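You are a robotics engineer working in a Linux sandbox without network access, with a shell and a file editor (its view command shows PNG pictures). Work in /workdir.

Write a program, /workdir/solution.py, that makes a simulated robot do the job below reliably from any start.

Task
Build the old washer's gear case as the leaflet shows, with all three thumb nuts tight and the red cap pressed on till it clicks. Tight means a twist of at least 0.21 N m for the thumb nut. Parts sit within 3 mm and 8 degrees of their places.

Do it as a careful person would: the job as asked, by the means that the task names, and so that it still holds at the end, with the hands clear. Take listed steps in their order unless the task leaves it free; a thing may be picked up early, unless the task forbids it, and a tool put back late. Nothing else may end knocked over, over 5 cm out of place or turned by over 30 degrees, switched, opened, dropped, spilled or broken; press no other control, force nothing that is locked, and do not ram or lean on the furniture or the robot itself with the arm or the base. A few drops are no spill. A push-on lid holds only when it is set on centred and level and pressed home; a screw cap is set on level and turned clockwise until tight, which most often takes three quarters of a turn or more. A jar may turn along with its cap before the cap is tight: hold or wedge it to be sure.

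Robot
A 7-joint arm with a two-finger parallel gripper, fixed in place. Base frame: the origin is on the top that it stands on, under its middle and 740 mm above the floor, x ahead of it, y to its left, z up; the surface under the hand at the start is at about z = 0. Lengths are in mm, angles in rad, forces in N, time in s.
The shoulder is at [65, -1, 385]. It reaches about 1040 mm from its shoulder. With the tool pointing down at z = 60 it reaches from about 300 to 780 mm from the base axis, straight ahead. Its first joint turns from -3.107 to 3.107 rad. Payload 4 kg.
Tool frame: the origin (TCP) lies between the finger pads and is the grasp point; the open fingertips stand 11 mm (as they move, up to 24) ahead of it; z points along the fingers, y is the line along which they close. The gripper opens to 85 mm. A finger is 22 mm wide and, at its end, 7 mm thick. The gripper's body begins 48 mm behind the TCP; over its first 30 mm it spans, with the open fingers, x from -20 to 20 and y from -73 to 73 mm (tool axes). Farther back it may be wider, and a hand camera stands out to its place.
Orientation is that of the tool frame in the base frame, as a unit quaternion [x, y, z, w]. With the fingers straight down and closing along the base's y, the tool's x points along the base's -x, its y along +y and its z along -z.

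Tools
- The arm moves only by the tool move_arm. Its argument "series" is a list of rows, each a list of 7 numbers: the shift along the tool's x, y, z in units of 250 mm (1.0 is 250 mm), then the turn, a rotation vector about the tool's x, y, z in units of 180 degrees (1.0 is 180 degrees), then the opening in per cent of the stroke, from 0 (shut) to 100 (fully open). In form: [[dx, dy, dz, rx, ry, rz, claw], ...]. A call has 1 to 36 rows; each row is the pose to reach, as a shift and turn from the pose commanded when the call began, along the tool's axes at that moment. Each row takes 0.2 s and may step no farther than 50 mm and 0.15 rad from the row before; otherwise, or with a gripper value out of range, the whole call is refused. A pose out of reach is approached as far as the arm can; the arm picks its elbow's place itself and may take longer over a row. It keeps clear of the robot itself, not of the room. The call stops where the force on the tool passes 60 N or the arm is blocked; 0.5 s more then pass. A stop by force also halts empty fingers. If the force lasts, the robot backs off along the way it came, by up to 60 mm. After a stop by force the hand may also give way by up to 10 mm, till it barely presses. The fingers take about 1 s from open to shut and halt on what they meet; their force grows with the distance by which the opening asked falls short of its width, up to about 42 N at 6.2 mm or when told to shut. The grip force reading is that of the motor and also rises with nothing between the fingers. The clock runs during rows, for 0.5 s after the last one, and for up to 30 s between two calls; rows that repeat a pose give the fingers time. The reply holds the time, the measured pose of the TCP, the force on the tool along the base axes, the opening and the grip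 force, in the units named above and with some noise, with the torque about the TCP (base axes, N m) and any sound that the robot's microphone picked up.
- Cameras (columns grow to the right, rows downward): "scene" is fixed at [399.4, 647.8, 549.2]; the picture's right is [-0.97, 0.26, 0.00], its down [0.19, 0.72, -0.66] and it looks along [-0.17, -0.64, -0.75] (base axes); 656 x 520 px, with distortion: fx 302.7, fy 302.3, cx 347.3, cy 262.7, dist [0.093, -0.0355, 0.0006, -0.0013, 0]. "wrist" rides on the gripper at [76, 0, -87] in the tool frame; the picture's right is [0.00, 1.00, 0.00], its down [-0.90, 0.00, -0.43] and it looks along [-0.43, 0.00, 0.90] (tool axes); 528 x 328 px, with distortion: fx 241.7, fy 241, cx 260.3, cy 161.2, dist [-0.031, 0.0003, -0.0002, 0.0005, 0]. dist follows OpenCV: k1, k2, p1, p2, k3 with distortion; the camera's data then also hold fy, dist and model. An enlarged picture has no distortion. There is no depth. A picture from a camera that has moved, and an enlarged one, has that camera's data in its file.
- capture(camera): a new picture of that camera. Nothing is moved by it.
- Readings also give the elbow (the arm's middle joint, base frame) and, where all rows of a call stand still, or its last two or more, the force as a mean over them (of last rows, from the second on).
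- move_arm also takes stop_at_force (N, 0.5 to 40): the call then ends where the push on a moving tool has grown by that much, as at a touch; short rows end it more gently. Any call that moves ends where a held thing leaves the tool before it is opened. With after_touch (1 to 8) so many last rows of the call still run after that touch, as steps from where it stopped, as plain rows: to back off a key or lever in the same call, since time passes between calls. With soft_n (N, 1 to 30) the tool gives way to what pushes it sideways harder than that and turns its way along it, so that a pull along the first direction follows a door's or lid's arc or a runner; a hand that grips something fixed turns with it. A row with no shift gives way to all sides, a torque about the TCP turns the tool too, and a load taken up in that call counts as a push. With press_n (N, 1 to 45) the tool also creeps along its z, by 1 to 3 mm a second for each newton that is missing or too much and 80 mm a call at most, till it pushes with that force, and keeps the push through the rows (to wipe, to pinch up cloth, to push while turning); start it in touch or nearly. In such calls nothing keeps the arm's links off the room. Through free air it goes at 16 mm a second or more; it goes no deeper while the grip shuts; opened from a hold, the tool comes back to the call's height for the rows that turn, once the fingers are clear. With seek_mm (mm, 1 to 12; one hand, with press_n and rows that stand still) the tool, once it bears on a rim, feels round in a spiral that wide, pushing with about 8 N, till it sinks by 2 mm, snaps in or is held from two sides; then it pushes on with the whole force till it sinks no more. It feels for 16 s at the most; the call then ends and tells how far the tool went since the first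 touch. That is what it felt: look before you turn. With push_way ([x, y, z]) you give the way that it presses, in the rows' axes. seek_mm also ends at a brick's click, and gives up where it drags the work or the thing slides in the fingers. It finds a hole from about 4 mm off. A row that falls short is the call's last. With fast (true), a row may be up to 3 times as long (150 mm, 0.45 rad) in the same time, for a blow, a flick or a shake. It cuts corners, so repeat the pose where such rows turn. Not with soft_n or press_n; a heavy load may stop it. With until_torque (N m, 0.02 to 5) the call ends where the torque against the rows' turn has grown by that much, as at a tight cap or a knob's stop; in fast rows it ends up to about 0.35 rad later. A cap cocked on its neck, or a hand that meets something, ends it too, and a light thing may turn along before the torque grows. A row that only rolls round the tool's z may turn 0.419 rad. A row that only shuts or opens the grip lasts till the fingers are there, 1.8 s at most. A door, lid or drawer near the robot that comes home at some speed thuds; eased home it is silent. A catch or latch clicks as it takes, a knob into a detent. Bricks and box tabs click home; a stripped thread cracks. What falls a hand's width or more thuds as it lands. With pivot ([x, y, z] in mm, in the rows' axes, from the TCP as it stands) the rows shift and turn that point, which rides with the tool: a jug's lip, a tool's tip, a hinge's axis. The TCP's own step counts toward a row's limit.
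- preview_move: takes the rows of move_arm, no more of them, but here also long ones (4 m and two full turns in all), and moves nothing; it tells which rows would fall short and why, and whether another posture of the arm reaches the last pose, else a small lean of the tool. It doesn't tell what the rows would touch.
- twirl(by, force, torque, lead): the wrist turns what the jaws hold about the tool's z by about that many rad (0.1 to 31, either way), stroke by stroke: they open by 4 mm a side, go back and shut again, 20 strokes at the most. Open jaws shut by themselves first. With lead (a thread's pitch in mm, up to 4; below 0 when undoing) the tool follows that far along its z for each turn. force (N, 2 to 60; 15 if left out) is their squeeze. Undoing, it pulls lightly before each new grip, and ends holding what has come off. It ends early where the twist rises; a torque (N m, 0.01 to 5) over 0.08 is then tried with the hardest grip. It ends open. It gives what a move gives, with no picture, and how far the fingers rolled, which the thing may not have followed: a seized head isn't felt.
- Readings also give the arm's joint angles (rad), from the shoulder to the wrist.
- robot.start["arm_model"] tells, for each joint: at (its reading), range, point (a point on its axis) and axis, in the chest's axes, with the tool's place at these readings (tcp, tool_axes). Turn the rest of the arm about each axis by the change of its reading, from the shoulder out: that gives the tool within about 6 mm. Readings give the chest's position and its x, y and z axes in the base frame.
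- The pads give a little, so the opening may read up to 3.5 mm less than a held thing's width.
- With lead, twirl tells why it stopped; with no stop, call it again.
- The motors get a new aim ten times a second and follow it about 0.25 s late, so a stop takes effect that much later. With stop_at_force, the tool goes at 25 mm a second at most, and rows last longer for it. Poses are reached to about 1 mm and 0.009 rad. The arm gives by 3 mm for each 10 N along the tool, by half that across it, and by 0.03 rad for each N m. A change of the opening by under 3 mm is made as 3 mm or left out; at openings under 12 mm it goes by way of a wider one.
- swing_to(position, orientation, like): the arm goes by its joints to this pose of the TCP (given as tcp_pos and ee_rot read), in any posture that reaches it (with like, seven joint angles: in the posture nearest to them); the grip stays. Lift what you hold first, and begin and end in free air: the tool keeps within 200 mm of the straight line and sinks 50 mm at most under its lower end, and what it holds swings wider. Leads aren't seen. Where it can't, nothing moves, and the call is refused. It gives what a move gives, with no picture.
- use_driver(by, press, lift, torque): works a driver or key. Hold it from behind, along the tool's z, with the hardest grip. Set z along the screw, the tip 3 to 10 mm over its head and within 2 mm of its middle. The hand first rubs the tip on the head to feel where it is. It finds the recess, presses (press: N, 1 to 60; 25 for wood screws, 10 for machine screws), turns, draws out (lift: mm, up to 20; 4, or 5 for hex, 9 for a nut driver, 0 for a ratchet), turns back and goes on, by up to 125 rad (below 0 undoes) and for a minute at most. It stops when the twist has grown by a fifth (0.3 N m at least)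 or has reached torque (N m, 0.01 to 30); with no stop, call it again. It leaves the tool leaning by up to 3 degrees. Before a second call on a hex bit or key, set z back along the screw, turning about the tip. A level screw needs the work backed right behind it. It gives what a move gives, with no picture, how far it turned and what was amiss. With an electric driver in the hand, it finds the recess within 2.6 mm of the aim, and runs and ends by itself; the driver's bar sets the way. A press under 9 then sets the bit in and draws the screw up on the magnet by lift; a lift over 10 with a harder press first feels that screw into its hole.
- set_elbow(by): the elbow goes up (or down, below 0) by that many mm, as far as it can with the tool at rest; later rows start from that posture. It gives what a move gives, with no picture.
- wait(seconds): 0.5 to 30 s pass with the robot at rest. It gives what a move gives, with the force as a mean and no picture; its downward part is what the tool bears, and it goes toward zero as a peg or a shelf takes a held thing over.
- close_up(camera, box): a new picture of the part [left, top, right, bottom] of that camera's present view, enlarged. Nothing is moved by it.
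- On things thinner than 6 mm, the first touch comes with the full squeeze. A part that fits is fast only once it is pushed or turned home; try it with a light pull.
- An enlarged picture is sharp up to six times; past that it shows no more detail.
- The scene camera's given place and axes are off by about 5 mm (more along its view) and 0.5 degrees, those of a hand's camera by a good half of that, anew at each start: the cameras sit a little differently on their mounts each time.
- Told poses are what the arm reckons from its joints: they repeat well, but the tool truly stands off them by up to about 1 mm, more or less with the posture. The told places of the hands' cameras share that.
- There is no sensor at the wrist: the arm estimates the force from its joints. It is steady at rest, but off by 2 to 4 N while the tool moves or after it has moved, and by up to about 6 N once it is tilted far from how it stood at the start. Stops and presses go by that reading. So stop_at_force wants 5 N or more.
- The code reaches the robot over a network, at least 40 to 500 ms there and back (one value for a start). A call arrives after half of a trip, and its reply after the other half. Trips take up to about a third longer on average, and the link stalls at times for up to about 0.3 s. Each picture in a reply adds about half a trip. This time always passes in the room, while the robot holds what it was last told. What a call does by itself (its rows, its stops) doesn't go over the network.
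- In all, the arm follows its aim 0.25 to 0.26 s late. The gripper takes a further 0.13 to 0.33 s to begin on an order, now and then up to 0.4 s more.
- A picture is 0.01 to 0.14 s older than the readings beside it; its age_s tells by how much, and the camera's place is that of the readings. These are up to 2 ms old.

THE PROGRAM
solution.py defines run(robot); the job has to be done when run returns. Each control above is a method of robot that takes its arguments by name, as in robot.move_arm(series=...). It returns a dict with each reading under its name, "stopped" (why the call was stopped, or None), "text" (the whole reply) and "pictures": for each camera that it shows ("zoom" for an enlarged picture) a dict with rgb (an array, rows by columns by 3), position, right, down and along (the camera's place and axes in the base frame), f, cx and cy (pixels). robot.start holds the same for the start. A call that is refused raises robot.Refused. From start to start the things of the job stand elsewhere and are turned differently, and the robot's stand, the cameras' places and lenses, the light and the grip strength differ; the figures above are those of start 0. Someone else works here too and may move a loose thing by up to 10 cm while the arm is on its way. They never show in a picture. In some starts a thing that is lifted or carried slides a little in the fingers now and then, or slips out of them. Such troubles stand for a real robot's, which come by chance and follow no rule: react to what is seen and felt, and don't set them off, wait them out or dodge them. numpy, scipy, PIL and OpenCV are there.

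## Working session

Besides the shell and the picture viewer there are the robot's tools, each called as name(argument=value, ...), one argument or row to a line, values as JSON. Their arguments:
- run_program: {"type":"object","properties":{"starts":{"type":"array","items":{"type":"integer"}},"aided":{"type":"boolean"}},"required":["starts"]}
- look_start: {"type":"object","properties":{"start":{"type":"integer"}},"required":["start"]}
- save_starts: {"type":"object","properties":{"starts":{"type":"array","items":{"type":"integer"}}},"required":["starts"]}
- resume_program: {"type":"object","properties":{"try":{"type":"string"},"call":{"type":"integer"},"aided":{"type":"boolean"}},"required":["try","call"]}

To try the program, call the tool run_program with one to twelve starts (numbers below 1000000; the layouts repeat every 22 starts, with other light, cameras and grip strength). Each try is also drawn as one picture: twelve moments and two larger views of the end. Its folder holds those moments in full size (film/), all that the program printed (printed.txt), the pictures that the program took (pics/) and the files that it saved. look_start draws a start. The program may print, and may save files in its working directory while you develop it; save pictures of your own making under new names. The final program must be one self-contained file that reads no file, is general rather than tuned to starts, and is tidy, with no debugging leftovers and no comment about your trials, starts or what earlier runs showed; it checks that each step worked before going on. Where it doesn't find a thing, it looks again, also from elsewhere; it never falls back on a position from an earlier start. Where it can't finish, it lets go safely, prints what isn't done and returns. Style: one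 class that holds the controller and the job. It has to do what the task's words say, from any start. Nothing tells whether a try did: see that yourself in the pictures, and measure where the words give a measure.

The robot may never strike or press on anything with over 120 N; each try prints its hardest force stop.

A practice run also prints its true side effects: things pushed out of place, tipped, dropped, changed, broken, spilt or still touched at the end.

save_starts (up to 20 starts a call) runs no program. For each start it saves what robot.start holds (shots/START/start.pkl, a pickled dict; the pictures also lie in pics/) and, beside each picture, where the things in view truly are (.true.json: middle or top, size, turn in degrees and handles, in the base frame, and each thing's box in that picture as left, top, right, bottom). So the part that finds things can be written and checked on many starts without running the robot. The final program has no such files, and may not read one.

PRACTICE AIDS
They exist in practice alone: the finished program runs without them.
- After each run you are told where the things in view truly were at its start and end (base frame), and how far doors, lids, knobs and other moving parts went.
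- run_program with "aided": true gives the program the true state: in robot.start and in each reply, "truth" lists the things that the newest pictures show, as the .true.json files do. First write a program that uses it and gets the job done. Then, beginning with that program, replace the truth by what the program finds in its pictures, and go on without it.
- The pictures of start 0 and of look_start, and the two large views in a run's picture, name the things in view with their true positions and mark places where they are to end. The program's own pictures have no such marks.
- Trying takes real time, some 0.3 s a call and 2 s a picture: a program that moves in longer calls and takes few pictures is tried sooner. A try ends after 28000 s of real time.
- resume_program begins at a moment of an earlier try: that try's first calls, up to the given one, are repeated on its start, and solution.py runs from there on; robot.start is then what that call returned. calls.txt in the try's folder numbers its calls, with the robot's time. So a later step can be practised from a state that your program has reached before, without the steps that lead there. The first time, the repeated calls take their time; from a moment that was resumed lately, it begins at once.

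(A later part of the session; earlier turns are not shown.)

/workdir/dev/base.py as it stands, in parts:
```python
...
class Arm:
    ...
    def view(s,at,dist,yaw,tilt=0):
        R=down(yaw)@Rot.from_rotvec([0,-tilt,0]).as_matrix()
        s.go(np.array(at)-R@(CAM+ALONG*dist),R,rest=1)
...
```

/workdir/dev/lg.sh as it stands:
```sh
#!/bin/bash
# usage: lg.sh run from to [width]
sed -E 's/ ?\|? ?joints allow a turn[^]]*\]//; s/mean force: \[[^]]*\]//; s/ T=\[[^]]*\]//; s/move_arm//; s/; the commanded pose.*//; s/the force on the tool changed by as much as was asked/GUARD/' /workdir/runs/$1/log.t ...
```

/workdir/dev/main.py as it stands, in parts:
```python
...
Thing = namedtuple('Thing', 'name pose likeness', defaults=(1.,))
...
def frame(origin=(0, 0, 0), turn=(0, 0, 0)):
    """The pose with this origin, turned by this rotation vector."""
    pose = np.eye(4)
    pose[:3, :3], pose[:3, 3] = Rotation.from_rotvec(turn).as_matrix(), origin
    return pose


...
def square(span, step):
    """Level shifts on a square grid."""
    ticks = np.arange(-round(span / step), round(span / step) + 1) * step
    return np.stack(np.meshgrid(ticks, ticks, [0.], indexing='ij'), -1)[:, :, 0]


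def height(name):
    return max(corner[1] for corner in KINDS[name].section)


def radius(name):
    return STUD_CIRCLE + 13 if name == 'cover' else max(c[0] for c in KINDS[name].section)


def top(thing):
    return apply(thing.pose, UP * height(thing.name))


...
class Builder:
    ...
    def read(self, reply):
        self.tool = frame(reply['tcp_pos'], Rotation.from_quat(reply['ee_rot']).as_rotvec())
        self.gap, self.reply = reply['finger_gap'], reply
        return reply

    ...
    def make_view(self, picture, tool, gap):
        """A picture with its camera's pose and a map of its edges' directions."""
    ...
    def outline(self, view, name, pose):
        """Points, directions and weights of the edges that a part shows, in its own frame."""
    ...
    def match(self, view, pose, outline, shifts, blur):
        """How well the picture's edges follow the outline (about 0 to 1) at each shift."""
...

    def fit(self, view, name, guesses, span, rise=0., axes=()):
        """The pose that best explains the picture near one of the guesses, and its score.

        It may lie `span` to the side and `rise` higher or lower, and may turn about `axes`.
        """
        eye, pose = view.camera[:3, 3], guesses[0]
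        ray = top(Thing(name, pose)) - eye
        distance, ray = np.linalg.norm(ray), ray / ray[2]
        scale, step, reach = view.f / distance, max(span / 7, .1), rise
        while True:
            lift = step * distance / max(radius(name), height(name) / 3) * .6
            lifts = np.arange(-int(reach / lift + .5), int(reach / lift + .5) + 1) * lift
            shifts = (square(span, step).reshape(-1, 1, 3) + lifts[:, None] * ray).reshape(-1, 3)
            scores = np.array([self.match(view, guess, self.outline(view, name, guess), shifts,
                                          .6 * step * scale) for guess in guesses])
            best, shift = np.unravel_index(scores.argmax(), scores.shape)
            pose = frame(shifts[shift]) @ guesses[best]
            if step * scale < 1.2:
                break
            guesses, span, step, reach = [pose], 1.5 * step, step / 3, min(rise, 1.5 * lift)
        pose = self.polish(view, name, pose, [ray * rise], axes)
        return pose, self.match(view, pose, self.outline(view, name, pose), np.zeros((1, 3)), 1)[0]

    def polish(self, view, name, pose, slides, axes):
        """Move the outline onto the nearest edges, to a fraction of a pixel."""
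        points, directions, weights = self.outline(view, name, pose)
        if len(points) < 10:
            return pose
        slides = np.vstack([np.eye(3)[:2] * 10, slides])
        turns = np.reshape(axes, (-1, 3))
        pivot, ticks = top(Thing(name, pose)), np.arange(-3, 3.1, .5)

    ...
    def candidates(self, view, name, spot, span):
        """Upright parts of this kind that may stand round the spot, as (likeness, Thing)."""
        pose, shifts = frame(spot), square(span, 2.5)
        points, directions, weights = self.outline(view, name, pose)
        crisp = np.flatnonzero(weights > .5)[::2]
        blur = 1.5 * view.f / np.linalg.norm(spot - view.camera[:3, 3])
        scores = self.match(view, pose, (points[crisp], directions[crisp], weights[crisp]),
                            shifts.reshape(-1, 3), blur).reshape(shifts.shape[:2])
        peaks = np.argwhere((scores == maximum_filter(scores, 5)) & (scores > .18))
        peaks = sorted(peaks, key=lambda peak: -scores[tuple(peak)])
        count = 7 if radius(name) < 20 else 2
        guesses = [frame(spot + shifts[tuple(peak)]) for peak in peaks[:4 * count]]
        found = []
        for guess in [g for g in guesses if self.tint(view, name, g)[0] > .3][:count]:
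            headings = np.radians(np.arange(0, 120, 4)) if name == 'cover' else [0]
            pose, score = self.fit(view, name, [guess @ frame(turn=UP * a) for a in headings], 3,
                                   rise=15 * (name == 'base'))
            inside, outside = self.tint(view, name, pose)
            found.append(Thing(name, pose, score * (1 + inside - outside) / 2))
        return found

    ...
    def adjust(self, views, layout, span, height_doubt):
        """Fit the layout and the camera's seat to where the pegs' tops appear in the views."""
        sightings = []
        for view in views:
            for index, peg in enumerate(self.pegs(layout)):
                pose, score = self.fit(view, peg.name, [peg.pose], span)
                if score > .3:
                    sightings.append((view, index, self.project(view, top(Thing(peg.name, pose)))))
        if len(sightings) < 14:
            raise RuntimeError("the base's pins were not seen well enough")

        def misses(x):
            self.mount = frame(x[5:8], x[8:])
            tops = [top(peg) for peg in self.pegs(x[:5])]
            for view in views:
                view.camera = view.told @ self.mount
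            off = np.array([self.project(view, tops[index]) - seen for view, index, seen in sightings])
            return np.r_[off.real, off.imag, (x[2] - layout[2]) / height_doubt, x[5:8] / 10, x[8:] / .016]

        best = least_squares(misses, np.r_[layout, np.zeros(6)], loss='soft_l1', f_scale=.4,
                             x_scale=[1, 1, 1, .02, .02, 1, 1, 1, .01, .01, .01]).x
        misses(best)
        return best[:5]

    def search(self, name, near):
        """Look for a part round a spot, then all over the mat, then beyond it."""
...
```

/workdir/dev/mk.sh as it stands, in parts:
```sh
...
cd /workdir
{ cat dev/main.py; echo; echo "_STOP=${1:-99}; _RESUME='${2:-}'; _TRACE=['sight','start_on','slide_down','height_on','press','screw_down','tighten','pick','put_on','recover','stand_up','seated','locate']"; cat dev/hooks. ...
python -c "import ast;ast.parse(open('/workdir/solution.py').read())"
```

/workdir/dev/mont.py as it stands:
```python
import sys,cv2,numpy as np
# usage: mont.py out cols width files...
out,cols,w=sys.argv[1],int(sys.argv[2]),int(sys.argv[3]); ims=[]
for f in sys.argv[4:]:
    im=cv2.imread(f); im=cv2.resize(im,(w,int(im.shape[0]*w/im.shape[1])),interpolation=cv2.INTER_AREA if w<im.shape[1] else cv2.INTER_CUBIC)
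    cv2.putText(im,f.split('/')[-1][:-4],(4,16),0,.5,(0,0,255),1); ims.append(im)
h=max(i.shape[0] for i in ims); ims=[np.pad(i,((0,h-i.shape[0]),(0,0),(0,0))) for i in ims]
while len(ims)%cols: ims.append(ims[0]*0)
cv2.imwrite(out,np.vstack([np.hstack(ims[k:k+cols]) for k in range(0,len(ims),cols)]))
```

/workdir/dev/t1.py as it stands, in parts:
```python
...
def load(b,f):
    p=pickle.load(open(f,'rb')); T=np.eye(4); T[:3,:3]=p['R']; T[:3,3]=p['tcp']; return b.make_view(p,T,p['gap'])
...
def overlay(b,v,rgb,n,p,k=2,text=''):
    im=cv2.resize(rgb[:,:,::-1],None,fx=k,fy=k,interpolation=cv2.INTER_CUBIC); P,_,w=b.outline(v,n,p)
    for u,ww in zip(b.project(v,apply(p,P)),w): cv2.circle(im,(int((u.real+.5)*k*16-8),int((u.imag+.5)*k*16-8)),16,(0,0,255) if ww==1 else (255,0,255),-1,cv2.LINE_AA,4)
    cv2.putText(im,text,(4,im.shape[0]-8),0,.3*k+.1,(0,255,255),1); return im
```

```bash
cd /workdir && grep -h "fit sight" runs/012_start[123]/log.txt | grep -v tip | sed -E 's/.*fit sight //; s/\[[^]]*\] axis//; s/head [^ ]* //; s/tint \[[^]]*\]//' | sort -s -k1,1 | awk '{printf "%s%s", $0, (NR%2? "   |   ":"\n")}'; ls runs/012_start0/ | grep -E "^(o|v)06[67]|^(o|v)01[2-4]"; python dev/mont.py /tmp/m.png 2 700 runs/012_start0/o0667_0.jpg runs/012_start0/o0672_0.jpg runs/012_start0/o0126_0.jpg $(ls runs/012_start1/o074[89]_0.jpg runs/012_start1/o075[0-3]_0.jpg 2>/dev/null | tail -1)
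```

```text
bearing  [0.003, 0.003] score 0.83  d=[-0.1, 0.2, 0.2]   |   bearing  [0.007, -0.01] score 0.74  d=[-0.3, 0.7, 0.6]
bearing  [0.001, 0.002] score 0.79  d=[0.1, 0.8, 0.3]   |   bearing  [-0.003, -0.001] score 0.76  d=[-0.2, 0.5, -0.1]
bearing  [0.001, 0.001] score 0.78  d=[0.4, 0.6, 0.2]   |   bearing  [-0.001, 0.004] score 0.78  d=[0.7, -0.0, 0.2]
bush  [-0.001, 0.002] score 0.78  d=[0.3, -0.9, -0.3]   |   bush  [0.004, 0.011] score 0.82  d=[0.1, 0.0, 0.4]
bush  [-0.0, 0.005] score 0.80  d=[0.0, 0.1, -0.1]   |   bush  [0.001, 0.006] score 0.80  d=[0.3, 0.1, -0.4]
bush  [0.006, 0.006] score 0.76  d=[-0.2, -0.2, 0.2]   |   bush  [0.003, 0.005] score 0.81  d=[0.1, -0.1, 0.2]
bush  [0.0, 0.004] score 0.73  d=[-0.2, 0.1, 0.3]   |   bush  [-0.004, 0.001] score 0.77  d=[-0.3, 0.2, -0.1]
bush  [0.0, 0.006] score 0.77  d=[0.5, -0.2, 0.0]   |   bush  [-0.0, 0.007] score 0.76  d=[0.3, -0.0, 0.2]
bush  [-0.0, 0.012] score 0.78  d=[0.6, 0.4, 0.1]   |   bush  [-0.003, 0.01] score 0.79  d=[0.5, 0.0, 0.0]
cap  [0.0, -0.005] score 0.77  d=[0.2, 0.1, -0.3]   |   cap  [-0.003, -0.003] score 0.77  d=[-0.3, -0.4, -0.3]
cap  [0.0, 0.0] score 0.66  d=[0.4, 0.1, 0.0]   |   cover  [-0.0, -0.001] score 0.65  d=[-0.3, 0.1, -0.1]
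cover  [-0.006, 0.001] score 0.70  d=[-0.6, 0.5, 0.4]   |   cover  [0.0, 0.003] score 0.70  d=[-0.1, -0.2, 0.3]
nut  [-0.001, -0.006] score 0.58  d=[0.2, 0.5, 0.1]   |   nut  [0.003, -0.0] score 0.63  d=[0.2, 0.6, 0.1]
nut  [-0.0, -0.01] score 0.69  d=[-0.3, 0.7, 0.9]   |   nut  [0.002, -0.008] score 0.67  d=[-1.0, -0.2, 0.8]
nut  [0.001, 0.004] score 0.67  d=[0.6, 0.1, 0.1]   |   nut  [-0.001, 0.0] score 0.59  d=[-0.0, 0.6, 0.2]
nut  [0.003, -0.018] score 0.64  d=[-0.5, 1.2, 1.3]   |   nut  [0.004, 0.012] score 0.73  d=[0.7, 0.2, 0.0]
nut  [0.002, -0.007] score 0.63  d=[0.8, 0.5, 1.0]   |   nut  [-0.003, -0.015] score 0.65  d=[-0.1, 0.2, 1.0]
planet  [-0.0, 0.011] score 0.63  d=[-0.1, -0.1, -0.1]   |   planet  [-0.0, 0.007] score 0.66  d=[-0.4, -0.2, -0.0]
planet  [-0.0, 0.016] score 0.69  d=[-0.3, -0.7, -0.4]   |   planet  [-0.0, 0.005] score 0.64  d=[0.1, 0.6, 0.5]
planet  [0.0, 0.008] score 0.65  d=[-0.6, 0.1, 0.2]   |   planet  [0.001, 0.002] score 0.63  d=[-0.4, 0.2, 0.4]
planet  [0.0, 0.007] score 0.63  d=[-0.5, 0.3, 0.3]   |   planet  [-0.003, 0.005] score 0.66  d=[-0.6, 0.5, 0.4]
planet  [0.0, 0.008] score 0.69  d=[0.1, 0.2, 0.1]   |   planet  [0.003, 0.008] score 0.67  d=[0.4, 0.4, 0.4]
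planet  [0.001, -0.005] score 0.69  d=[0.2, -0.1, -0.4]   |   planet  [-0.004, 0.001] score 0.67  d=[0.1, 0.6, 0.4]
planet  [0.006, -0.0] score 0.67  d=[0.2, -0.5, -0.4]   |   planet  [0.001, 0.004] score 0.69  d=[0.2, 0.5, 0.3]
planet  [-0.001, -0.01] score 0.69  d=[0.1, -0.4, -1.0]   |   pulley  [-0.003, 0.001] score 0.71  d=[-0.3, 1.3, -0.5]
pulley  [-0.001, 0.011] score 0.74  d=[-0.7, -0.1, -0.1]   |   pulley  [0.001, 0.006] score 0.77  d=[0.3, -0.1, 0.1]
ring  [0.014, 0.02] score 0.43  d=[-1.3, -1.1, -4.9]   |   ring  [-0.002, 0.007] score 0.51  d=[-0.1, -1.1, 0.7]
ring  [-0.006, 0.003] score 0.50  d=[-0.0, 0.1, 0.4]   |   seal  [-0.006, 0.011] score 0.55  d=[-0.3, -0.2, -0.4]
seal  [-0.003, 0.013] score 0.60  d=[-0.3, -0.7, -0.4]   |   seal  [-0.0, 0.009] score 0.55  d=[0.6, -0.3, -0.2]
sun  [-0.001, 0.003] score 0.41  d=[-0.1, -0.3, -0.4]   |   sun  [-0.001, -0.01] score 0.39  d=[0.2, 0.4, 0.5]
sun  [-0.006, 0.347] score 0.22  d=[0.2, 6.2, 7.5]   |   sun  [-0.0, 0.002] score 0.42  d=[-0.1, -0.8, -0.5]
sun  [-0.0, -0.012] score 0.45  d=[0.4, -0.6, -0.9]   |   o0123_0.jpg
o0126_0.jpg
o0132_0.jpg
o0138_0.jpg
o0143_0.jpg
o0143_1.jpg
o0149_0.jpg
o0149_1.jpg
o0663_0.jpg
o0667_0.jpg
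o0672_0.jpg
o0672_1.jpg
o0677_0.jpg
o0677_1.jpg
v0123.pkl
v0126.pkl
v0128.pkl
v0132.pkl
v0134.pkl
v0138.pkl
v0143.pkl
v0149.pkl
v0663.pkl
v0667.pkl
v0672.pkl
v0677.pkl
```

View /tmp/m.png

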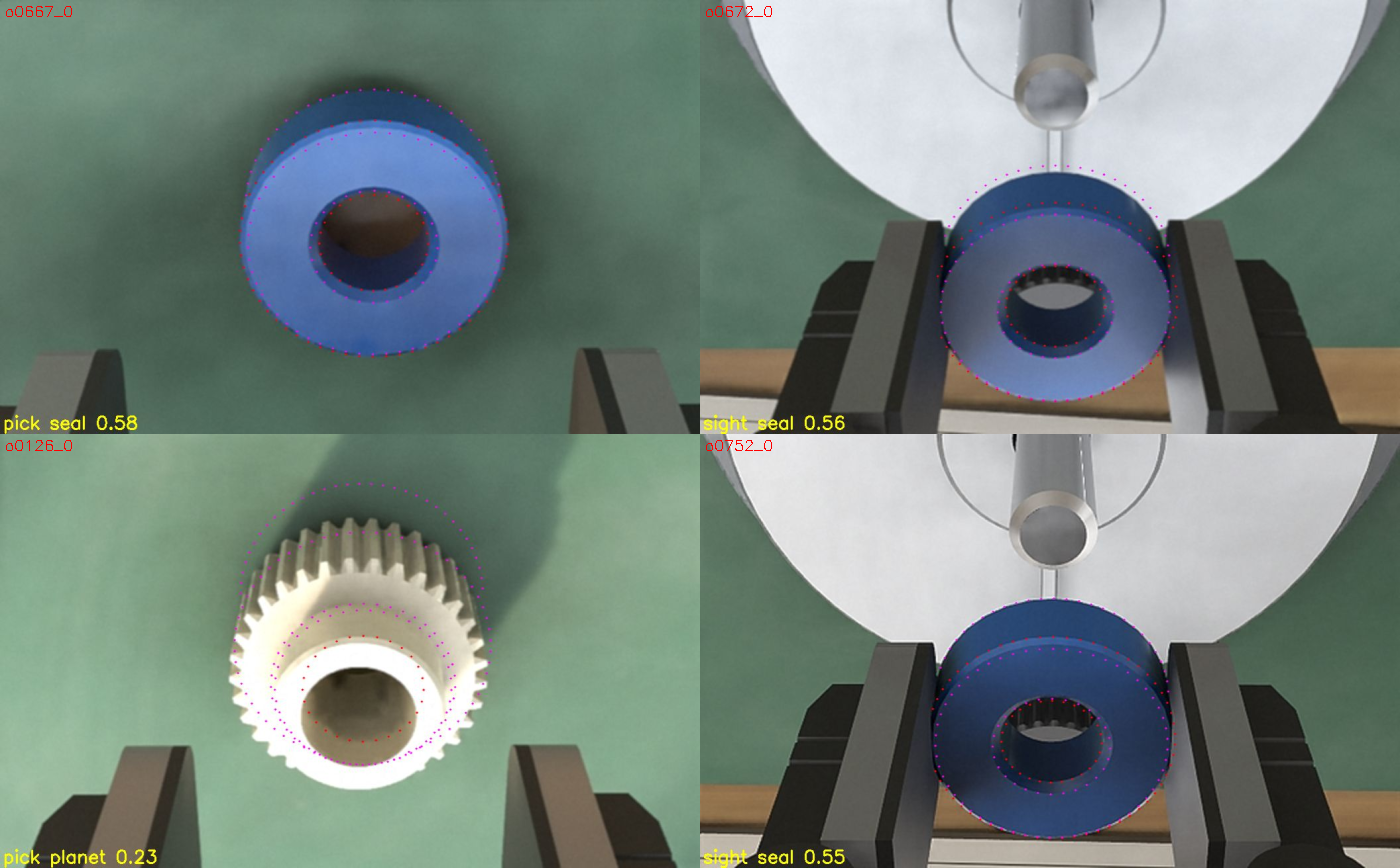

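```bash
cd /workdir && python - <<'EOF'
import re
for s in range(4):
    print('--- start',s); out=''
    for l in open(f'runs/012_start{s}/log.txt'):
        if l.startswith('== install'):
            if out and 'nut' not in out[:12]: print(out[:230])
            out=' '.join(l.split()[2:4])+' #'+l.split()[6]+':'
        m=re.search(r'fit height_on .*axis \[(.*?)\].*score ([0-9.]*).*d=\[(.*)\]',l)
        if m: out+=f" [dz {m.group(3).split(',')[2]} s{m.group(2)}"
        m=re.search(r'-> height_on (.*)',l)
        if m: out+=f" al {m.group(1)[:4]}]"
        m=re.search(r'-> (start_on|slide_down|press) (.*)',l)
        if m and (m.group(2)=='False' or m.group(1)=='press'): out+=f" {m.group(1)}={m.group(2)[0]}"
        if 'GUARD' in l or 'changed by as much' in l and 'slide_down' in l: out+=' g'+re.search(r'p=\[[^,]*,[^,]*, ([^]]*)\]',l).group(1)
EOF
grep -ho "gf=[0-9.]*\|finger_force[^,]*" runs/007*/log.txt | head -3; for d in runs/007_* runs/008_* runs/010_*; do echo -n "$d "; grep -ohE "(gf|grip|ff)[ =:]*[0-9.]+" $d/log.txt 2>/dev/null | grep -oE "[0-9.]+$" | sort -n | tail -1; done | tr '\n' ' '
```

```text
--- start 0
1 bearing #19: [dz  15.5 s0.82 al 14.5] press=T [dz  0.5 s0.68 al -0.7]
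2 bush #43: [dz  -0.4 s0.79 al -0.0]
3 bush #59: [dz  -0.5 s0.78 al 0.03]
4 bush #75: [dz  0.1 s0.81 al 0.34]
5 bush #91: [dz  -0.3 s0.79 al 0.26]
6 planet #107: [dz  -0.9 s0.51 al 0.55]
7 planet #123: g95.2 slide_down=F [dz  -0.9 s0.47 al -1.6]
8 planet #157: g94.3 g94.1 slide_down=F [dz  -0.5 s0.52 al -1.3]
9 planet #180: [dz  -0.6 s0.51 al 0.04]
10 sun #196: [dz  0.1 s0.48 al 0.36]
11 bearing #212: [dz  64.3 s0.77 al 63.9] press=T [dz  0.6 s0.51 al -0.4]
12 ring #236: [dz  -0.1 s0.53 al -0.1]
13 cover #252: [dz  0.4 s0.56 al 0.37]
17 seal #663: start_on=F start_on=F start_on=F start_on=F start_on=F start_on=F start_on=F start_on=F start_on=F start_on=F start_on=F start_on=F [dz  30.4 s0.61 al 30.1] press=T [dz  0.6 s0.48 al 0.10]
18 pulley #748: [dz  0.2 s0.73 al 0.33]
--- start 1
1 bearing #19: [dz  14.9 s0.81 al 15.1] press=T [dz  0.2 s0.74 al -0.7]
2 bush #43: [dz  -0.0 s0.87 al 1.28]
3 bush #59: g63.8 [dz  -0.3 s0.86 al 0.96]
4 bush #75: [dz  -0.1 s0.87 al 0.15]
5 bush #91: [dz  -0.2 s0.85 al 0.66]
6 planet #115: [dz  0.4 s0.52 al 0.64]
7 planet #131: g97.0 g73.1 [dz  0.1 s0.49 al 1.73] press=T [dz  -0.1 s0.49 al 1.62]
8 planet #155: [dz  0.1 s0.50 al 0.65]
9 planet #171: [dz  -0.2 s0.54 al 0.47]
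10 sun #193: start_on=F [dz  -0.7 s0.47 al 0.40]
11 bearing #214: [dz  64.8 s0.76 al 65.0] press=T [dz  0.8 s0.57 al -0.5]
12 ring #238: [dz  0.3 s0.66 al 0.28]
13 cover #254: [dz  -0.3 s0.62 al -0.2]
17 seal #743: [dz  32.9 s0.59 al 34.2] press=T [dz  0.4 s0.50 al 0.28]
18 pulley #767: [dz  -0.2 s0.75 al 0.61]
--- start 2
1 bearing #19: [dz  15.3 s0.82 al 15.2] press=T [dz  0.7 s0.68 al 0.33]
2 bush #43: g64.5 [dz  0.0 s0.83 al 0.88]
3 bush #59: [dz  -0.1 s0.81 al 0.13]
4 bush #75: [dz  -0.2 s0.81 al 0.21]
5 bush #91: [dz  0.0 s0.82 al 0.78]
6 planet #115: [dz  -0.2 s0.53 al 0.56]
7 planet #131: g96.5 g84.4 g79.8 g79.8 slide_down=F [dz  3.9 s0.44 al 4.53] press=T [dz  -0.3 s0.46 al 0.97]
8 planet #157: g74.0 [dz  0.1 s0.52 al -1.0]
9 planet #173: g95.4 [dz  -0.2 s0.51 al 2.30] press=T [dz  -0.7 s0.54 al 1.94]
10 sun #197: [dz  0.3 s0.49 al 0.51]
11 bearing #213: [dz  64.2 s0.78 al 63.0] press=T [dz  0.9 s0.53 al 0.24]
12 ring #237: [dz  0.4 s0.58 al 0.43]
13 cover #253: [dz  0.1 s0.62 al 0.14]
17 seal #702: [dz  30.1 s0.61 al 31.5] press=T [dz  0.7 s0.48 al 1.26]
18 pulley #726: [dz  0.2 s0.73 al -0.9]
--- start 3
1 bearing #19: [dz  15.2 s0.82 al 14.7] press=T [dz  0.6 s0.70 al -0.9]
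2 bush #43: [dz  0.2 s0.86 al 0.15]
3 bush #59: [dz  0.4 s0.85 al 1.16]
4 bush #75: [dz  0.3 s0.86 al 0.00]
5 bush #91: [dz  0.1 s0.86 al 0.68]
6 planet #107: [dz  0.2 s0.51 al -0.1]
7 planet #123: g94.9 slide_down=F [dz  0.2 s0.47 al -0.1]
8 planet #145: g95.2 slide_down=F [dz  0.1 s0.49 al -1.4]
9 planet #167: g95.1 slide_down=F [dz  0.3 s0.49 al -0.6]
10 sun #195: [dz  0.3 s0.48 al 0.69]
11 bearing #211: [dz  64.8 s0.76 al 65.4] press=T [dz  0.7 s0.56 al -0.3]
12 ring #236: [dz  0.3 s0.56 al 0.29]
13 cover #252: [dz  -0.3 s0.60 al -0.2]
17 seal #698: [dz  29.6 s0.59 al 29.6] press=T [dz  0.1 s0.46 al -0.8]
18 pulley #722: [dz  -0.1 s0.75 al 0.86]
runs/007_start0 runs/007_start1 runs/007_start2 runs/007_start3 runs/007_start4 runs/007_start6 runs/007_start7 runs/007_start8 runs/008_start1 83 runs/008_start2 8 runs/008_start3 57 runs/008_start4 8 runs/008_start6 62 runs/010_start22 runs/010_start23 runs/010_start24 runs/010_start25 runs/010_start26 runs/010_start28 runs/010_start29 runs/010_start30 runs/010_start31 runs/010_start32 runs/010_start34 runs/010_start36 
```

```bash
cd /workdir && dev/lg.sh 012_start3 130 143 230; dev/lg.sh 012_start2 138 146 230;  dev/lg.sh 012_start1 198 210 230; for f in runs/00[78]*/*_held.pkl; do :; done; head -5 runs/008_start6/log.txt | cut -c1-300; grep -h "measure_base" runs/010_start22/log.txt | head -2; sed -n 1,3p runs/010_start24/log.txt | cut -c1-300
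```

```text
#130 t=192 r=10 [11] travel<sight  p=[350.7, 364.1, 135.0] F=[-0.4, -0.2, 1.7] gap=22.1 gf=39.9 j7=0.81 
   fit sight planet [351.05, 364.5, 93.9] axis [0.003, 0.008] head -0.4 score 0.67 tint [0.56, 0.33] d=[0.4, 0.4, 0.4]
   fit sight bush tip [350.5, 376.14, 51.78] axis [0.0, 0.0] head 0.0 score 0.65 tint [0.01, 0.65] d=[0.2, -0.3, 0.0]
  -> sight [350.5, 376.14, 57.78]
#132 t=193 r=3 [1] start_on<put_on  p=[350.8, 375.5, 105.5] F=[-3.0, -0.7, 1.6] gap=22.1 gf=39.7 j7=0.82 
#133 t=194 r=2 [1] start_on<put_on  p=[350.1, 375.7, 101.2] F=[-1.7, -0.3, 2.0] gap=22.1 gf=39.7 j7=0.82 
#134 t=195 r=7 [3] start_on<put_on  p=[350.4, 375.9, 95.0] F=[-0.9, -0.3, 2.9] gap=22.1 gf=39.2 j7=0.83 
  -> start_on True
#135 t=196 r=12 [6] slide_down<put_on {'stop_at_force': 9} p=[350.4, 376.1, 94.9] F=[-1.1, -1.0, 2.9] gap=22.1 gf=39.5 j7=0.82 stopped in row 3: GUARD
  -> slide_down False
#136 t=198 r=8 [3] travel<sight  p=[349.7, 363.0, 135.0] F=[-0.3, -0.1, 0.3] gap=22.1 gf=40.3 j7=0.82 
   fit sight planet [350.29, 363.55, 93.49] axis [0.001, -0.005] head -0.4 score 0.69 tint [0.61, 0.3] d=[0.2, -0.1, -0.4]
   fit sight bush tip [350.85, 377.33, 51.78] axis [0.0, 0.0] head 0.0 score 0.18 tint [0.95, 0.81] d=[0.6, 0.9, 0.0]
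  -> sight [350.3, 376.41, 57.78]
#138 t=199 r=7 [1] start_on<put_on  p=[349.2, 375.0, 105.7] F=[-1.4, -1.5, -0.3] gap=22.1 gf=39.8 j7=0.80 
#139 t=200 r=10 [1] start_on<put_on  p=[349.6, 376.4, 101.3] F=[-1.1, -1.7, 1.2] gap=22.1 gf=39.7 j7=0.80 
#140 t=201 r=14 [3] start_on<put_on  p=[349.9, 376.1, 95.2] F=[-1.4, -0.9, 0.4] gap=22.1 gf=40.0 j7=0.81 
  -> start_on True
#141 t=203 r=21 [6] slide_down<put_on {'stop_at_force': 9} p=[349.9, 376.1, 72.9] F=[-1.3, -0.6, 5.2] gap=22.1 gf=39.8 j7=0.81 
  -> slide_down True
#142 t=204 r=9 [1] let_go<put_on  p=[349.9, 376.1, 72.9] F=[-1.3, -0.6, 5.4] gap=22.1 gf=39.4 j7=0.81 
#143 t=206 r=13 [1] grip<let_go  p=[350.0, 376.3, 71.9] F=[-1.5, -0.1, 1.9] gap=26.9 gf=0.0 j7=0.81 
  -> put_on None
#138 t=212 r=10 [11] travel<sight  p=[350.3, 364.0, 136.0] F=[-0.3, 2.1, 1.0] gap=22.1 gf=30.4 j7=0.60 
   fit sight planet [349.9, 364.01, 94.55] axis [0.001, 0.002] head -0.0 score 0.63 tint [0.41, 0.47] d=[-0.4, 0.2, 0.4]
   fit sight bush tip [350.57, 376.51, 52.08] axis [0.0, 0.0] head 0.0 score 0.62 tint [0.01, 0.69] d=[0.3, 0.1, 0.0]
  -> sight [350.57, 376.51, 58.08]
#140 t=213 r=2 [1] start_on<put_on  p=[352.0, 376.6, 106.7] F=[-1.3, 0.5, 0.0] gap=22.1 gf=30.8 j7=0.59 
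#141 t=214 r=2 [1] start_on<put_on  p=[350.4, 376.5, 101.1] F=[-1.2, 0.8, 0.3] gap=22.1 gf=30.8 j7=0.59 
#142 t=215 r=7 [3] start_on<put_on  p=[351.3, 376.9, 97.4] F=[-1.2, -1.0, 7.8] gap=22.1 gf=31.1 j7=0.59 
  -> start_on True
#143 t=217 r=15 [6] slide_down<put_on {'stop_at_force': 9} p=[351.3, 377.0, 96.5] F=[0.2, 0.1, 0.1] gap=22.1 gf=31.1 j7=0.58 stopped in row 3: GUARD
#144 t=219 r=17 [7] slide_down<put_on {'stop_at_force': 9} p=[351.2, 377.0, 84.4] F=[-0.4, 0.6, 0.8] gap=22.1 gf=30.8 j7=0.58 stopped in row 6: GUARD
#145 t=220 r=15 [4] slide_down<put_on {'stop_at_force': 9} p=[351.2, 377.1, 79.8] F=[0.1, 0.3, -0.4] gap=22.1 gf=30.9 j7=0.58 stopped in row 4: GUARD
#146 t=222 r=15 [3] slide_down<put_on {'stop_at_force': 9} p=[351.1, 377.1, 79.8] F=[1.2, 0.4, -0.8] gap=22.1 gf=30.9 j7=0.58 stopped in row 3: GUARD
  -> slide_down False
#198 t=257 r=3 [7] pick<install {'stop_at_force': 10} p=[484.9, 340.1, 88.8] F=[1.0, 0.1, 0.9] gap=24.1 gf=0.0 j7=0.97 
#199 t=258 r=8 [1] grip<pick  p=[484.9, 340.1, 88.8] F=[1.2, 0.1, 1.2] gap=12.0 gf=32.0 j7=0.97 
  -> pick None
#200 t=260 r=8 [8] travel<sight  p=[350.1, 330.2, 175.4] F=[1.2, 1.1, -3.2] gap=12.0 gf=31.9 j7=0.80 
   fit sight sun [350.11, 329.55, 93.9] axis [-0.001, 0.003] head 0.0 score 0.41 tint [1.0, 0.93] d=[-0.1, -0.3, -0.4]
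   fit sight post tip [350.18, 344.95, 36.68] axis [0.0, 0.0] head 0.0 score 0.83 tint [1.0, 1.0] d=[0.2, -0.1, 0.0]
  -> sight [350.18, 344.95, 42.68]
#202 t=261 r=3 [2] start_on<put_on  p=[350.1, 345.3, 130.4] F=[-0.1, -0.5, -1.8] gap=12.0 gf=31.3 j7=0.80 
#203 t=262 r=4 [1] start_on<put_on  p=[350.1, 345.1, 127.1] F=[0.3, -0.1, 0.1] gap=12.0 gf=31.8 j7=0.80 
#204 t=263 r=12 [3] start_on<put_on  p=[350.9, 345.1, 126.7] F=[-0.9, -2.5, 13.8] gap=12.0 gf=32.2 j7=0.81 
  -> start_on False
#205 t=265 r=8 [4] travel<sight  p=[350.6, 330.2, 175.2] F=[1.3, 0.0, -2.2] gap=12.0 gf=31.5 j7=0.81 
   fit sight sun [350.76, 330.67, 94.21] axis [-0.001, -0.01] head -0.2 score 0.39 tint [1.0, 0.9] d=[0.2, 0.4, 0.5]
   fit sight sun [351.11, 308.46, 106.1] axis [-0.006, 0.347] head -0.2 score 0.22 tint [0.98, 0.89] d=[0.2, 6.2, 7.5]
   fit sight post tip [350.14, 344.84, 36.68] axis [0.0, 0.0] head 0.0 score 0.85 tint [1.0, 1.0] d=[0.1, -0.2, 0.0]
  -> sight [350.14, 344.84, 42.68]
#207 t=266 r=3 [2] start_on<put_on  p=[350.4, 345.6, 130.2] F=[-0.7, 1.1, -2.9] gap=12.0 gf=31.9 j7=0.79 
#208 t=267 r=2 [1] start_on<put_on  p=[350.2, 345.2, 125.1] F=[1.6, 0.3, -1.7] gap=12.0 gf=31.8 j7=0.80 
#209 t=268 r=6 [3] start_on<put_on  p=[350.0, 344.9, 118.9] F=[2.0, 1.2, -1.4] gap=12.0 gf=31.2 j7=0.80 
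  -> start_on True
#210 t=269 r=11 [3] slide_down<put_on {'stop_at_force': 9} p=[349.9, 345.2, 112.6] F=[1.1, 0.9, 3.9] gap=12.0 gf=31.8 j7=0.80 
  -> slide_down True
2 [420. 420. 260.] err [ 0.  -0.6 -0.1] [-0.003  0.    -0.003] F [-2.1, 0.6, 0.7] T [-0.17, -0.35, 0.02] gap 85.2 0.1 None t 3.2  
== pick bearing1
3 [420.  419.4 259.9] err [-0.5  0.5  0.5] [ 0.001 -0.001  0.003] F [-2.4, 1.0, 1.1] T [-0.21, -0.41, 0.04] gap 85.2 0.0 None t 4.2  ['mean force: [-2.42, 1.05, 0.99]']
4 [478. 472. 110.] err [ 0.1  0.8 -0.2] [ 0.001 -0.001  0.   ] F [-0.8, 2.7, -0.1] T [-0.35, -0.33, 0.06] gap 38.4 0.0 None t 6.2  
5 [478. 472.  61.] err [-0.4  0.3 -0.1] [ 0.001 -0.001  0.   ] F [-1.3, 1.6, -0.6] T [-0.39, -0.21, 0.01] gap 38.4 0.1 None t 7.6  
2 [110. 390. 270.] err [0.2 0.1 0. ] [-0.003  0.     0.001] F [-1.2, -0.1, -0.1] T [0.07, -0.03, 0.07] gap 85.3 0.1 None t 3.2  
4 [350. 390. 270.] err [ 0.3 -1.3  0.4] [-0.001  0.001  0.001] F [-2.2, 0.0, 0.3] T [-0.12, -0.23, 0.05] gap 85.3 0.0 None t 5.2  
6 [590. 390. 270.] err [-0.4 -0.1  0.4] [-0.001  0.001  0.001] F [-1.9, 0.7, 0.8] T [-0.26, -0.25, -0.21] gap 85.3 0.1 None t 7.4  
```

```bash
cd /workdir && python - <<'EOF'
s=open('dev/main.py').read()
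a=s.index("    def fit(self, view, name, guesses"); b=s.index("    def polish(")
s=s[:a]+'''    def fit(self, view, name, guesses, span, rise=0., axes=(), tries=5, doubt=0.):
        """The pose that best explains the picture near one of the guesses, and its score.

        It may lie `span` to the side and `rise` higher or lower, and may turn about `axes`;
        each millimetre away from the first guess counts `doubt` against it.
        """
        ray = top(Thing(name, guesses[0])) - view.camera[:3, 3]
        distance, ray = np.linalg.norm(ray), ray / ray[2]
        scale, leverage = view.f / distance, .6 * distance / max(radius(name), height(name) / 3)

        def peaks(poses, span, step, reach, count):
            lift = step * leverage
            lifts = np.arange(-int(reach / lift + .5), int(reach / lift + .5) + 1) * lift
            shifts = square(span, step)[:, :, None] + lifts[:, None] * ray
            scores = np.array([self.match(view, pose, self.outline(view, name, pose),
                                          shifts.reshape(-1, 3), .6 * step * scale) for pose in poses])
            scores = scores.reshape(-1, *shifts.shape[:3])
            cells = np.argwhere(scores == maximum_filter(scores, 3))
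            cells = cells[np.argsort(-scores[tuple(cells.T)])[:count]]
            return [frame(shifts[tuple(cell[1:])]) @ poses[cell[0]] for cell in cells]

        coarse, results = max(span / 7, .1), []
        starts = [(pose, coarse) for pose in peaks(guesses, span, coarse, rise, tries)]
        for pose, step in starts + [(guesses[0], .6)] * (doubt > 0):
            while step * scale > 1.2:
                pose, = peaks([pose], 1.5 * step, step / 3, min(rise, 1.5 * step * leverage), 1)
                step /= 3
            pose = self.polish(view, name, pose, [ray * rise], axes)
            score = self.match(view, pose, self.outline(view, name, pose), np.zeros((1, 3)), 1)[0]
            results.append((score - doubt * np.linalg.norm((pose - guesses[0])[:3, 3]), pose, score))
        return max(results, key=lambda result: result[0])[1:]

'''+s[b:]
s=s.replace("rise=15 * (name == 'base'))","rise=15 * (name == 'base'), tries=1)")
s=s.replace("pose, score = self.fit(view, peg.name, [peg.pose], span)","pose, score = self.fit(view, peg.name, [peg.pose], span, tries=1)")
open('dev/main.py','w').write(s)
EOF
cat > dev/t6.py <<'EOF'
import sys,re,time,pickle,glob; sys.path.insert(0,'/workdir/dev')
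from main import *
from t1 import overlay
def lv(run,n):
    p=pickle.load(open(f'/workdir/runs/{run}/v{n:04d}.pkl','rb')); b=Builder.__new__(Builder); b.mount=p['mount']
    T=np.eye(4); T[:3,:3]=p['R']; T[:3,3]=p['tcp']; return b,b.make_view(p,T,p['gap']),p
if __name__=='__main__':
  np.set_printoptions(precision=2,suppress=True)
  for run in sys.argv[3:]:
    for l in open(f'/workdir/runs/{run}/log.txt'):
        if l.startswith('#'): n=int(l.split()[0][1:])
        m=re.match(r'   fit (\w+) ([a-z ]+) \[(.*?)\].*score ([0-9.-]*).*d=\[(.*)\]',l)
        if not m or m.group(1)!=sys.argv[1] or m.group(2) not in sys.argv[2].split(','): continue
        name=m.group(2); pos=np.array(eval(m.group(3))); d=np.array(eval(m.group(5)))
        b,v,p=lv(run,n); t0=time.time()
        if m.group(1)=='pick': g=frame(pos-d); pose,sc=b.fit(v,name,[g],11,rise=10)
        else:
            g=v.tool@p['held'][1]; pose,sc=b.fit(v,name,[g],6,rise=6,axes=[.1*v.tool[:3,1]]+[.1*v.tool[:3,0]]*(name=='ring'),doubt=.02)
        print(run[4:],n,name,'old',m.group(4),d,'new %.2f'%sc,(pose-g)[:3,3],pose[:2,2],'%.1fs'%(time.time()-t0))
EOF
python dev/t6.py pick planet 012_start0 012_start1 012_start3 | grep "old 0.2"; python dev/t6.py sight seal,ring,sun 012_start0 012_start1 012_start2 | awk 'NR<6 || NR>15'
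```

```text
start0 126 planet old 0.23 [0.9 6.9 4.1] new 0.52 [0.4  0.74 0.39] [0. 0.] 0.1s
start0 132 planet old 0.23 [ 1.1  4.  -0.7] new 0.52 [0.82 0.23 0.38] [0. 0.] 0.1s
start1 174 planet old 0.23 [0.6 7.8 5.8] new 0.58 [0.32 0.85 0.63] [0. 0.] 0.1s
start3 170 planet old 0.21 [0.4 5.9 2.1] new 0.52 [0.06 0.98 0.65] [0. 0.] 0.1s
start0 204 sun old 0.35 [ 0.2 -1.1 -1.5] new 0.35 [ 0.18 -1.12 -1.53] [ 0. -0.] 0.2s
start0 204 sun old 0.26 [  1.5 -24.7 -28.3] new 0.35 [ 0.18 -1.12 -1.53] [ 0. -0.] 0.2s
start0 244 ring old 0.52 [ 0.4  0.3 -0.4] new 0.52 [ 0.35  0.27 -0.44] [-0.    0.01] 0.2s
start0 672 seal old 0.56 [-0.4  2.2  1.8] new 0.56 [-0.41  2.16  1.76] [0.   0.01] 0.2s
start0 677 seal old 0.57 [ 0.6 -0.2 -0.2] new 0.57 [ 0.62 -0.18 -0.17] [-0.  0.] 0.2s
start0 733 seal old 0.58 [-1.  -2.2 -2.5] new 0.57 [-0.15 -0.    0.01] [ 0.01 -0.  ] 0.2s
start1 201 sun old 0.41 [-0.1 -0.3 -0.4] new 0.41 [-0.12 -0.31 -0.38] [-0.  0.] 0.2s
start1 206 sun old 0.39 [0.2 0.4 0.5] new 0.39 [0.16 0.42 0.51] [-0.   -0.01] 0.2s
start1 206 sun old 0.22 [0.2 6.2 7.5] new 0.39 [0.16 0.42 0.51] [-0.   -0.01] 0.2s
start1 246 ring old 0.43 [-1.3 -1.1 -4.9] new 0.38 [-0.43 -0.11 -0.79] [-0.    0.01] 0.2s
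start1 752 seal old 0.55 [-0.3 -0.2 -0.4] new 0.55 [-0.3  -0.21 -0.37] [-0.01  0.01] 0.2s
start2 205 sun old 0.42 [-0.1 -0.8 -0.5] new 0.42 [-0.07 -0.83 -0.55] [-0.  0.] 0.2s
start2 245 ring old 0.51 [-0.1 -1.1  0.7] new 0.51 [-0.02 -1.09  0.63] [-0.    0.01] 0.2s
start2 711 seal old 0.60 [-0.3 -0.7 -0.4] new 0.60 [-0.26 -0.65 -0.38] [-0.    0.01] 0.2s
```

```bash
cd /workdir && cat > dev/t7.py <<'EOF'
from t6 import *
np.set_printoptions(precision=2,suppress=True)
ims=[]
for run,n in (('012_start0',672),('012_start2',711),('012_start1',246),('012_start0',204)):
    b,v,p=lv(run,n); name=p['held'][0]; g=v.tool@p['held'][1]
    ray=top(Thing(name,g))-v.camera[:3,3]; ray/=ray[2]
    pose=b.polish(v,name,g,[ray*6],[.1*v.tool[:3,1]])
    sc=b.match(v,pose,b.outline(v,name,pose),np.zeros((1,3)),1)[0]
    print(run,n,name,(pose-g)[:3,3],sc,'px/mm',v.f/np.linalg.norm(g[:3,3]-v.camera[:3,3]))
    P,D,W=b.outline(v,name,pose); key=np.round(np.c_[np.hypot(P[:,0],P[:,1]),P[:,2]],1)
    for k in np.unique(key,axis=0):
        m=(key==k).all(1)
        if m.sum()>4: print('   ',k,m.sum(),'%.2f'%b.match(v,pose,(P[m],D[m],W[m]*0+20),np.zeros((1,3)),1)[0])
    ims.append(overlay(b,v,p['rgb'],name,pose,k=2)[:, 200:856])
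cv2.imwrite('/tmp/m.png',np.vstack([np.hstack(ims[:2]),np.hstack(ims[2:])]))
EOF
cd dev && python t7.py
```

```text
012_start0 672 seal [-0.43 -0.38 -1.  ] 0.5227534850795793 px/mm 5.54228467840982
    [6.1 9. ] 28 0.45
    [ 7.1 10. ] 28 0.63
    [14. 10.] 56 0.27
    [15.  0.] 27 0.82
    [15.  9.] 55 0.62
012_start2 711 seal [-0.23 -0.68 -0.4 ] 0.5927738204264503 px/mm 5.702350918510954
    [6.1 9. ] 28 0.56
    [ 7.1 10. ] 28 0.59
    [14. 10.] 56 0.26
    [15.  0.] 26 0.84
    [15.  9.] 55 0.75
012_start1 246 ring [-1.05  0.54 -0.08] 0.26537026752337745 px/mm 2.079869597722005
    [49.8 38. ] 63 0.25
    [56.9 38. ] 67 0.25
    [58.  0.] 29 0.24
    [58. 37.] 69 0.33
012_start0 204 sun [ 0.18 -1.1  -1.46] 0.34984157086314127 px/mm 2.822965516934527
    [ 4.6 85. ] 28 0.69
    [ 6. 16.] 15 0.32
    [ 6.  83.4] 24 0.38
    [14.5  0. ] 28 0.02
    [14.5 16. ] 49 0.05
```

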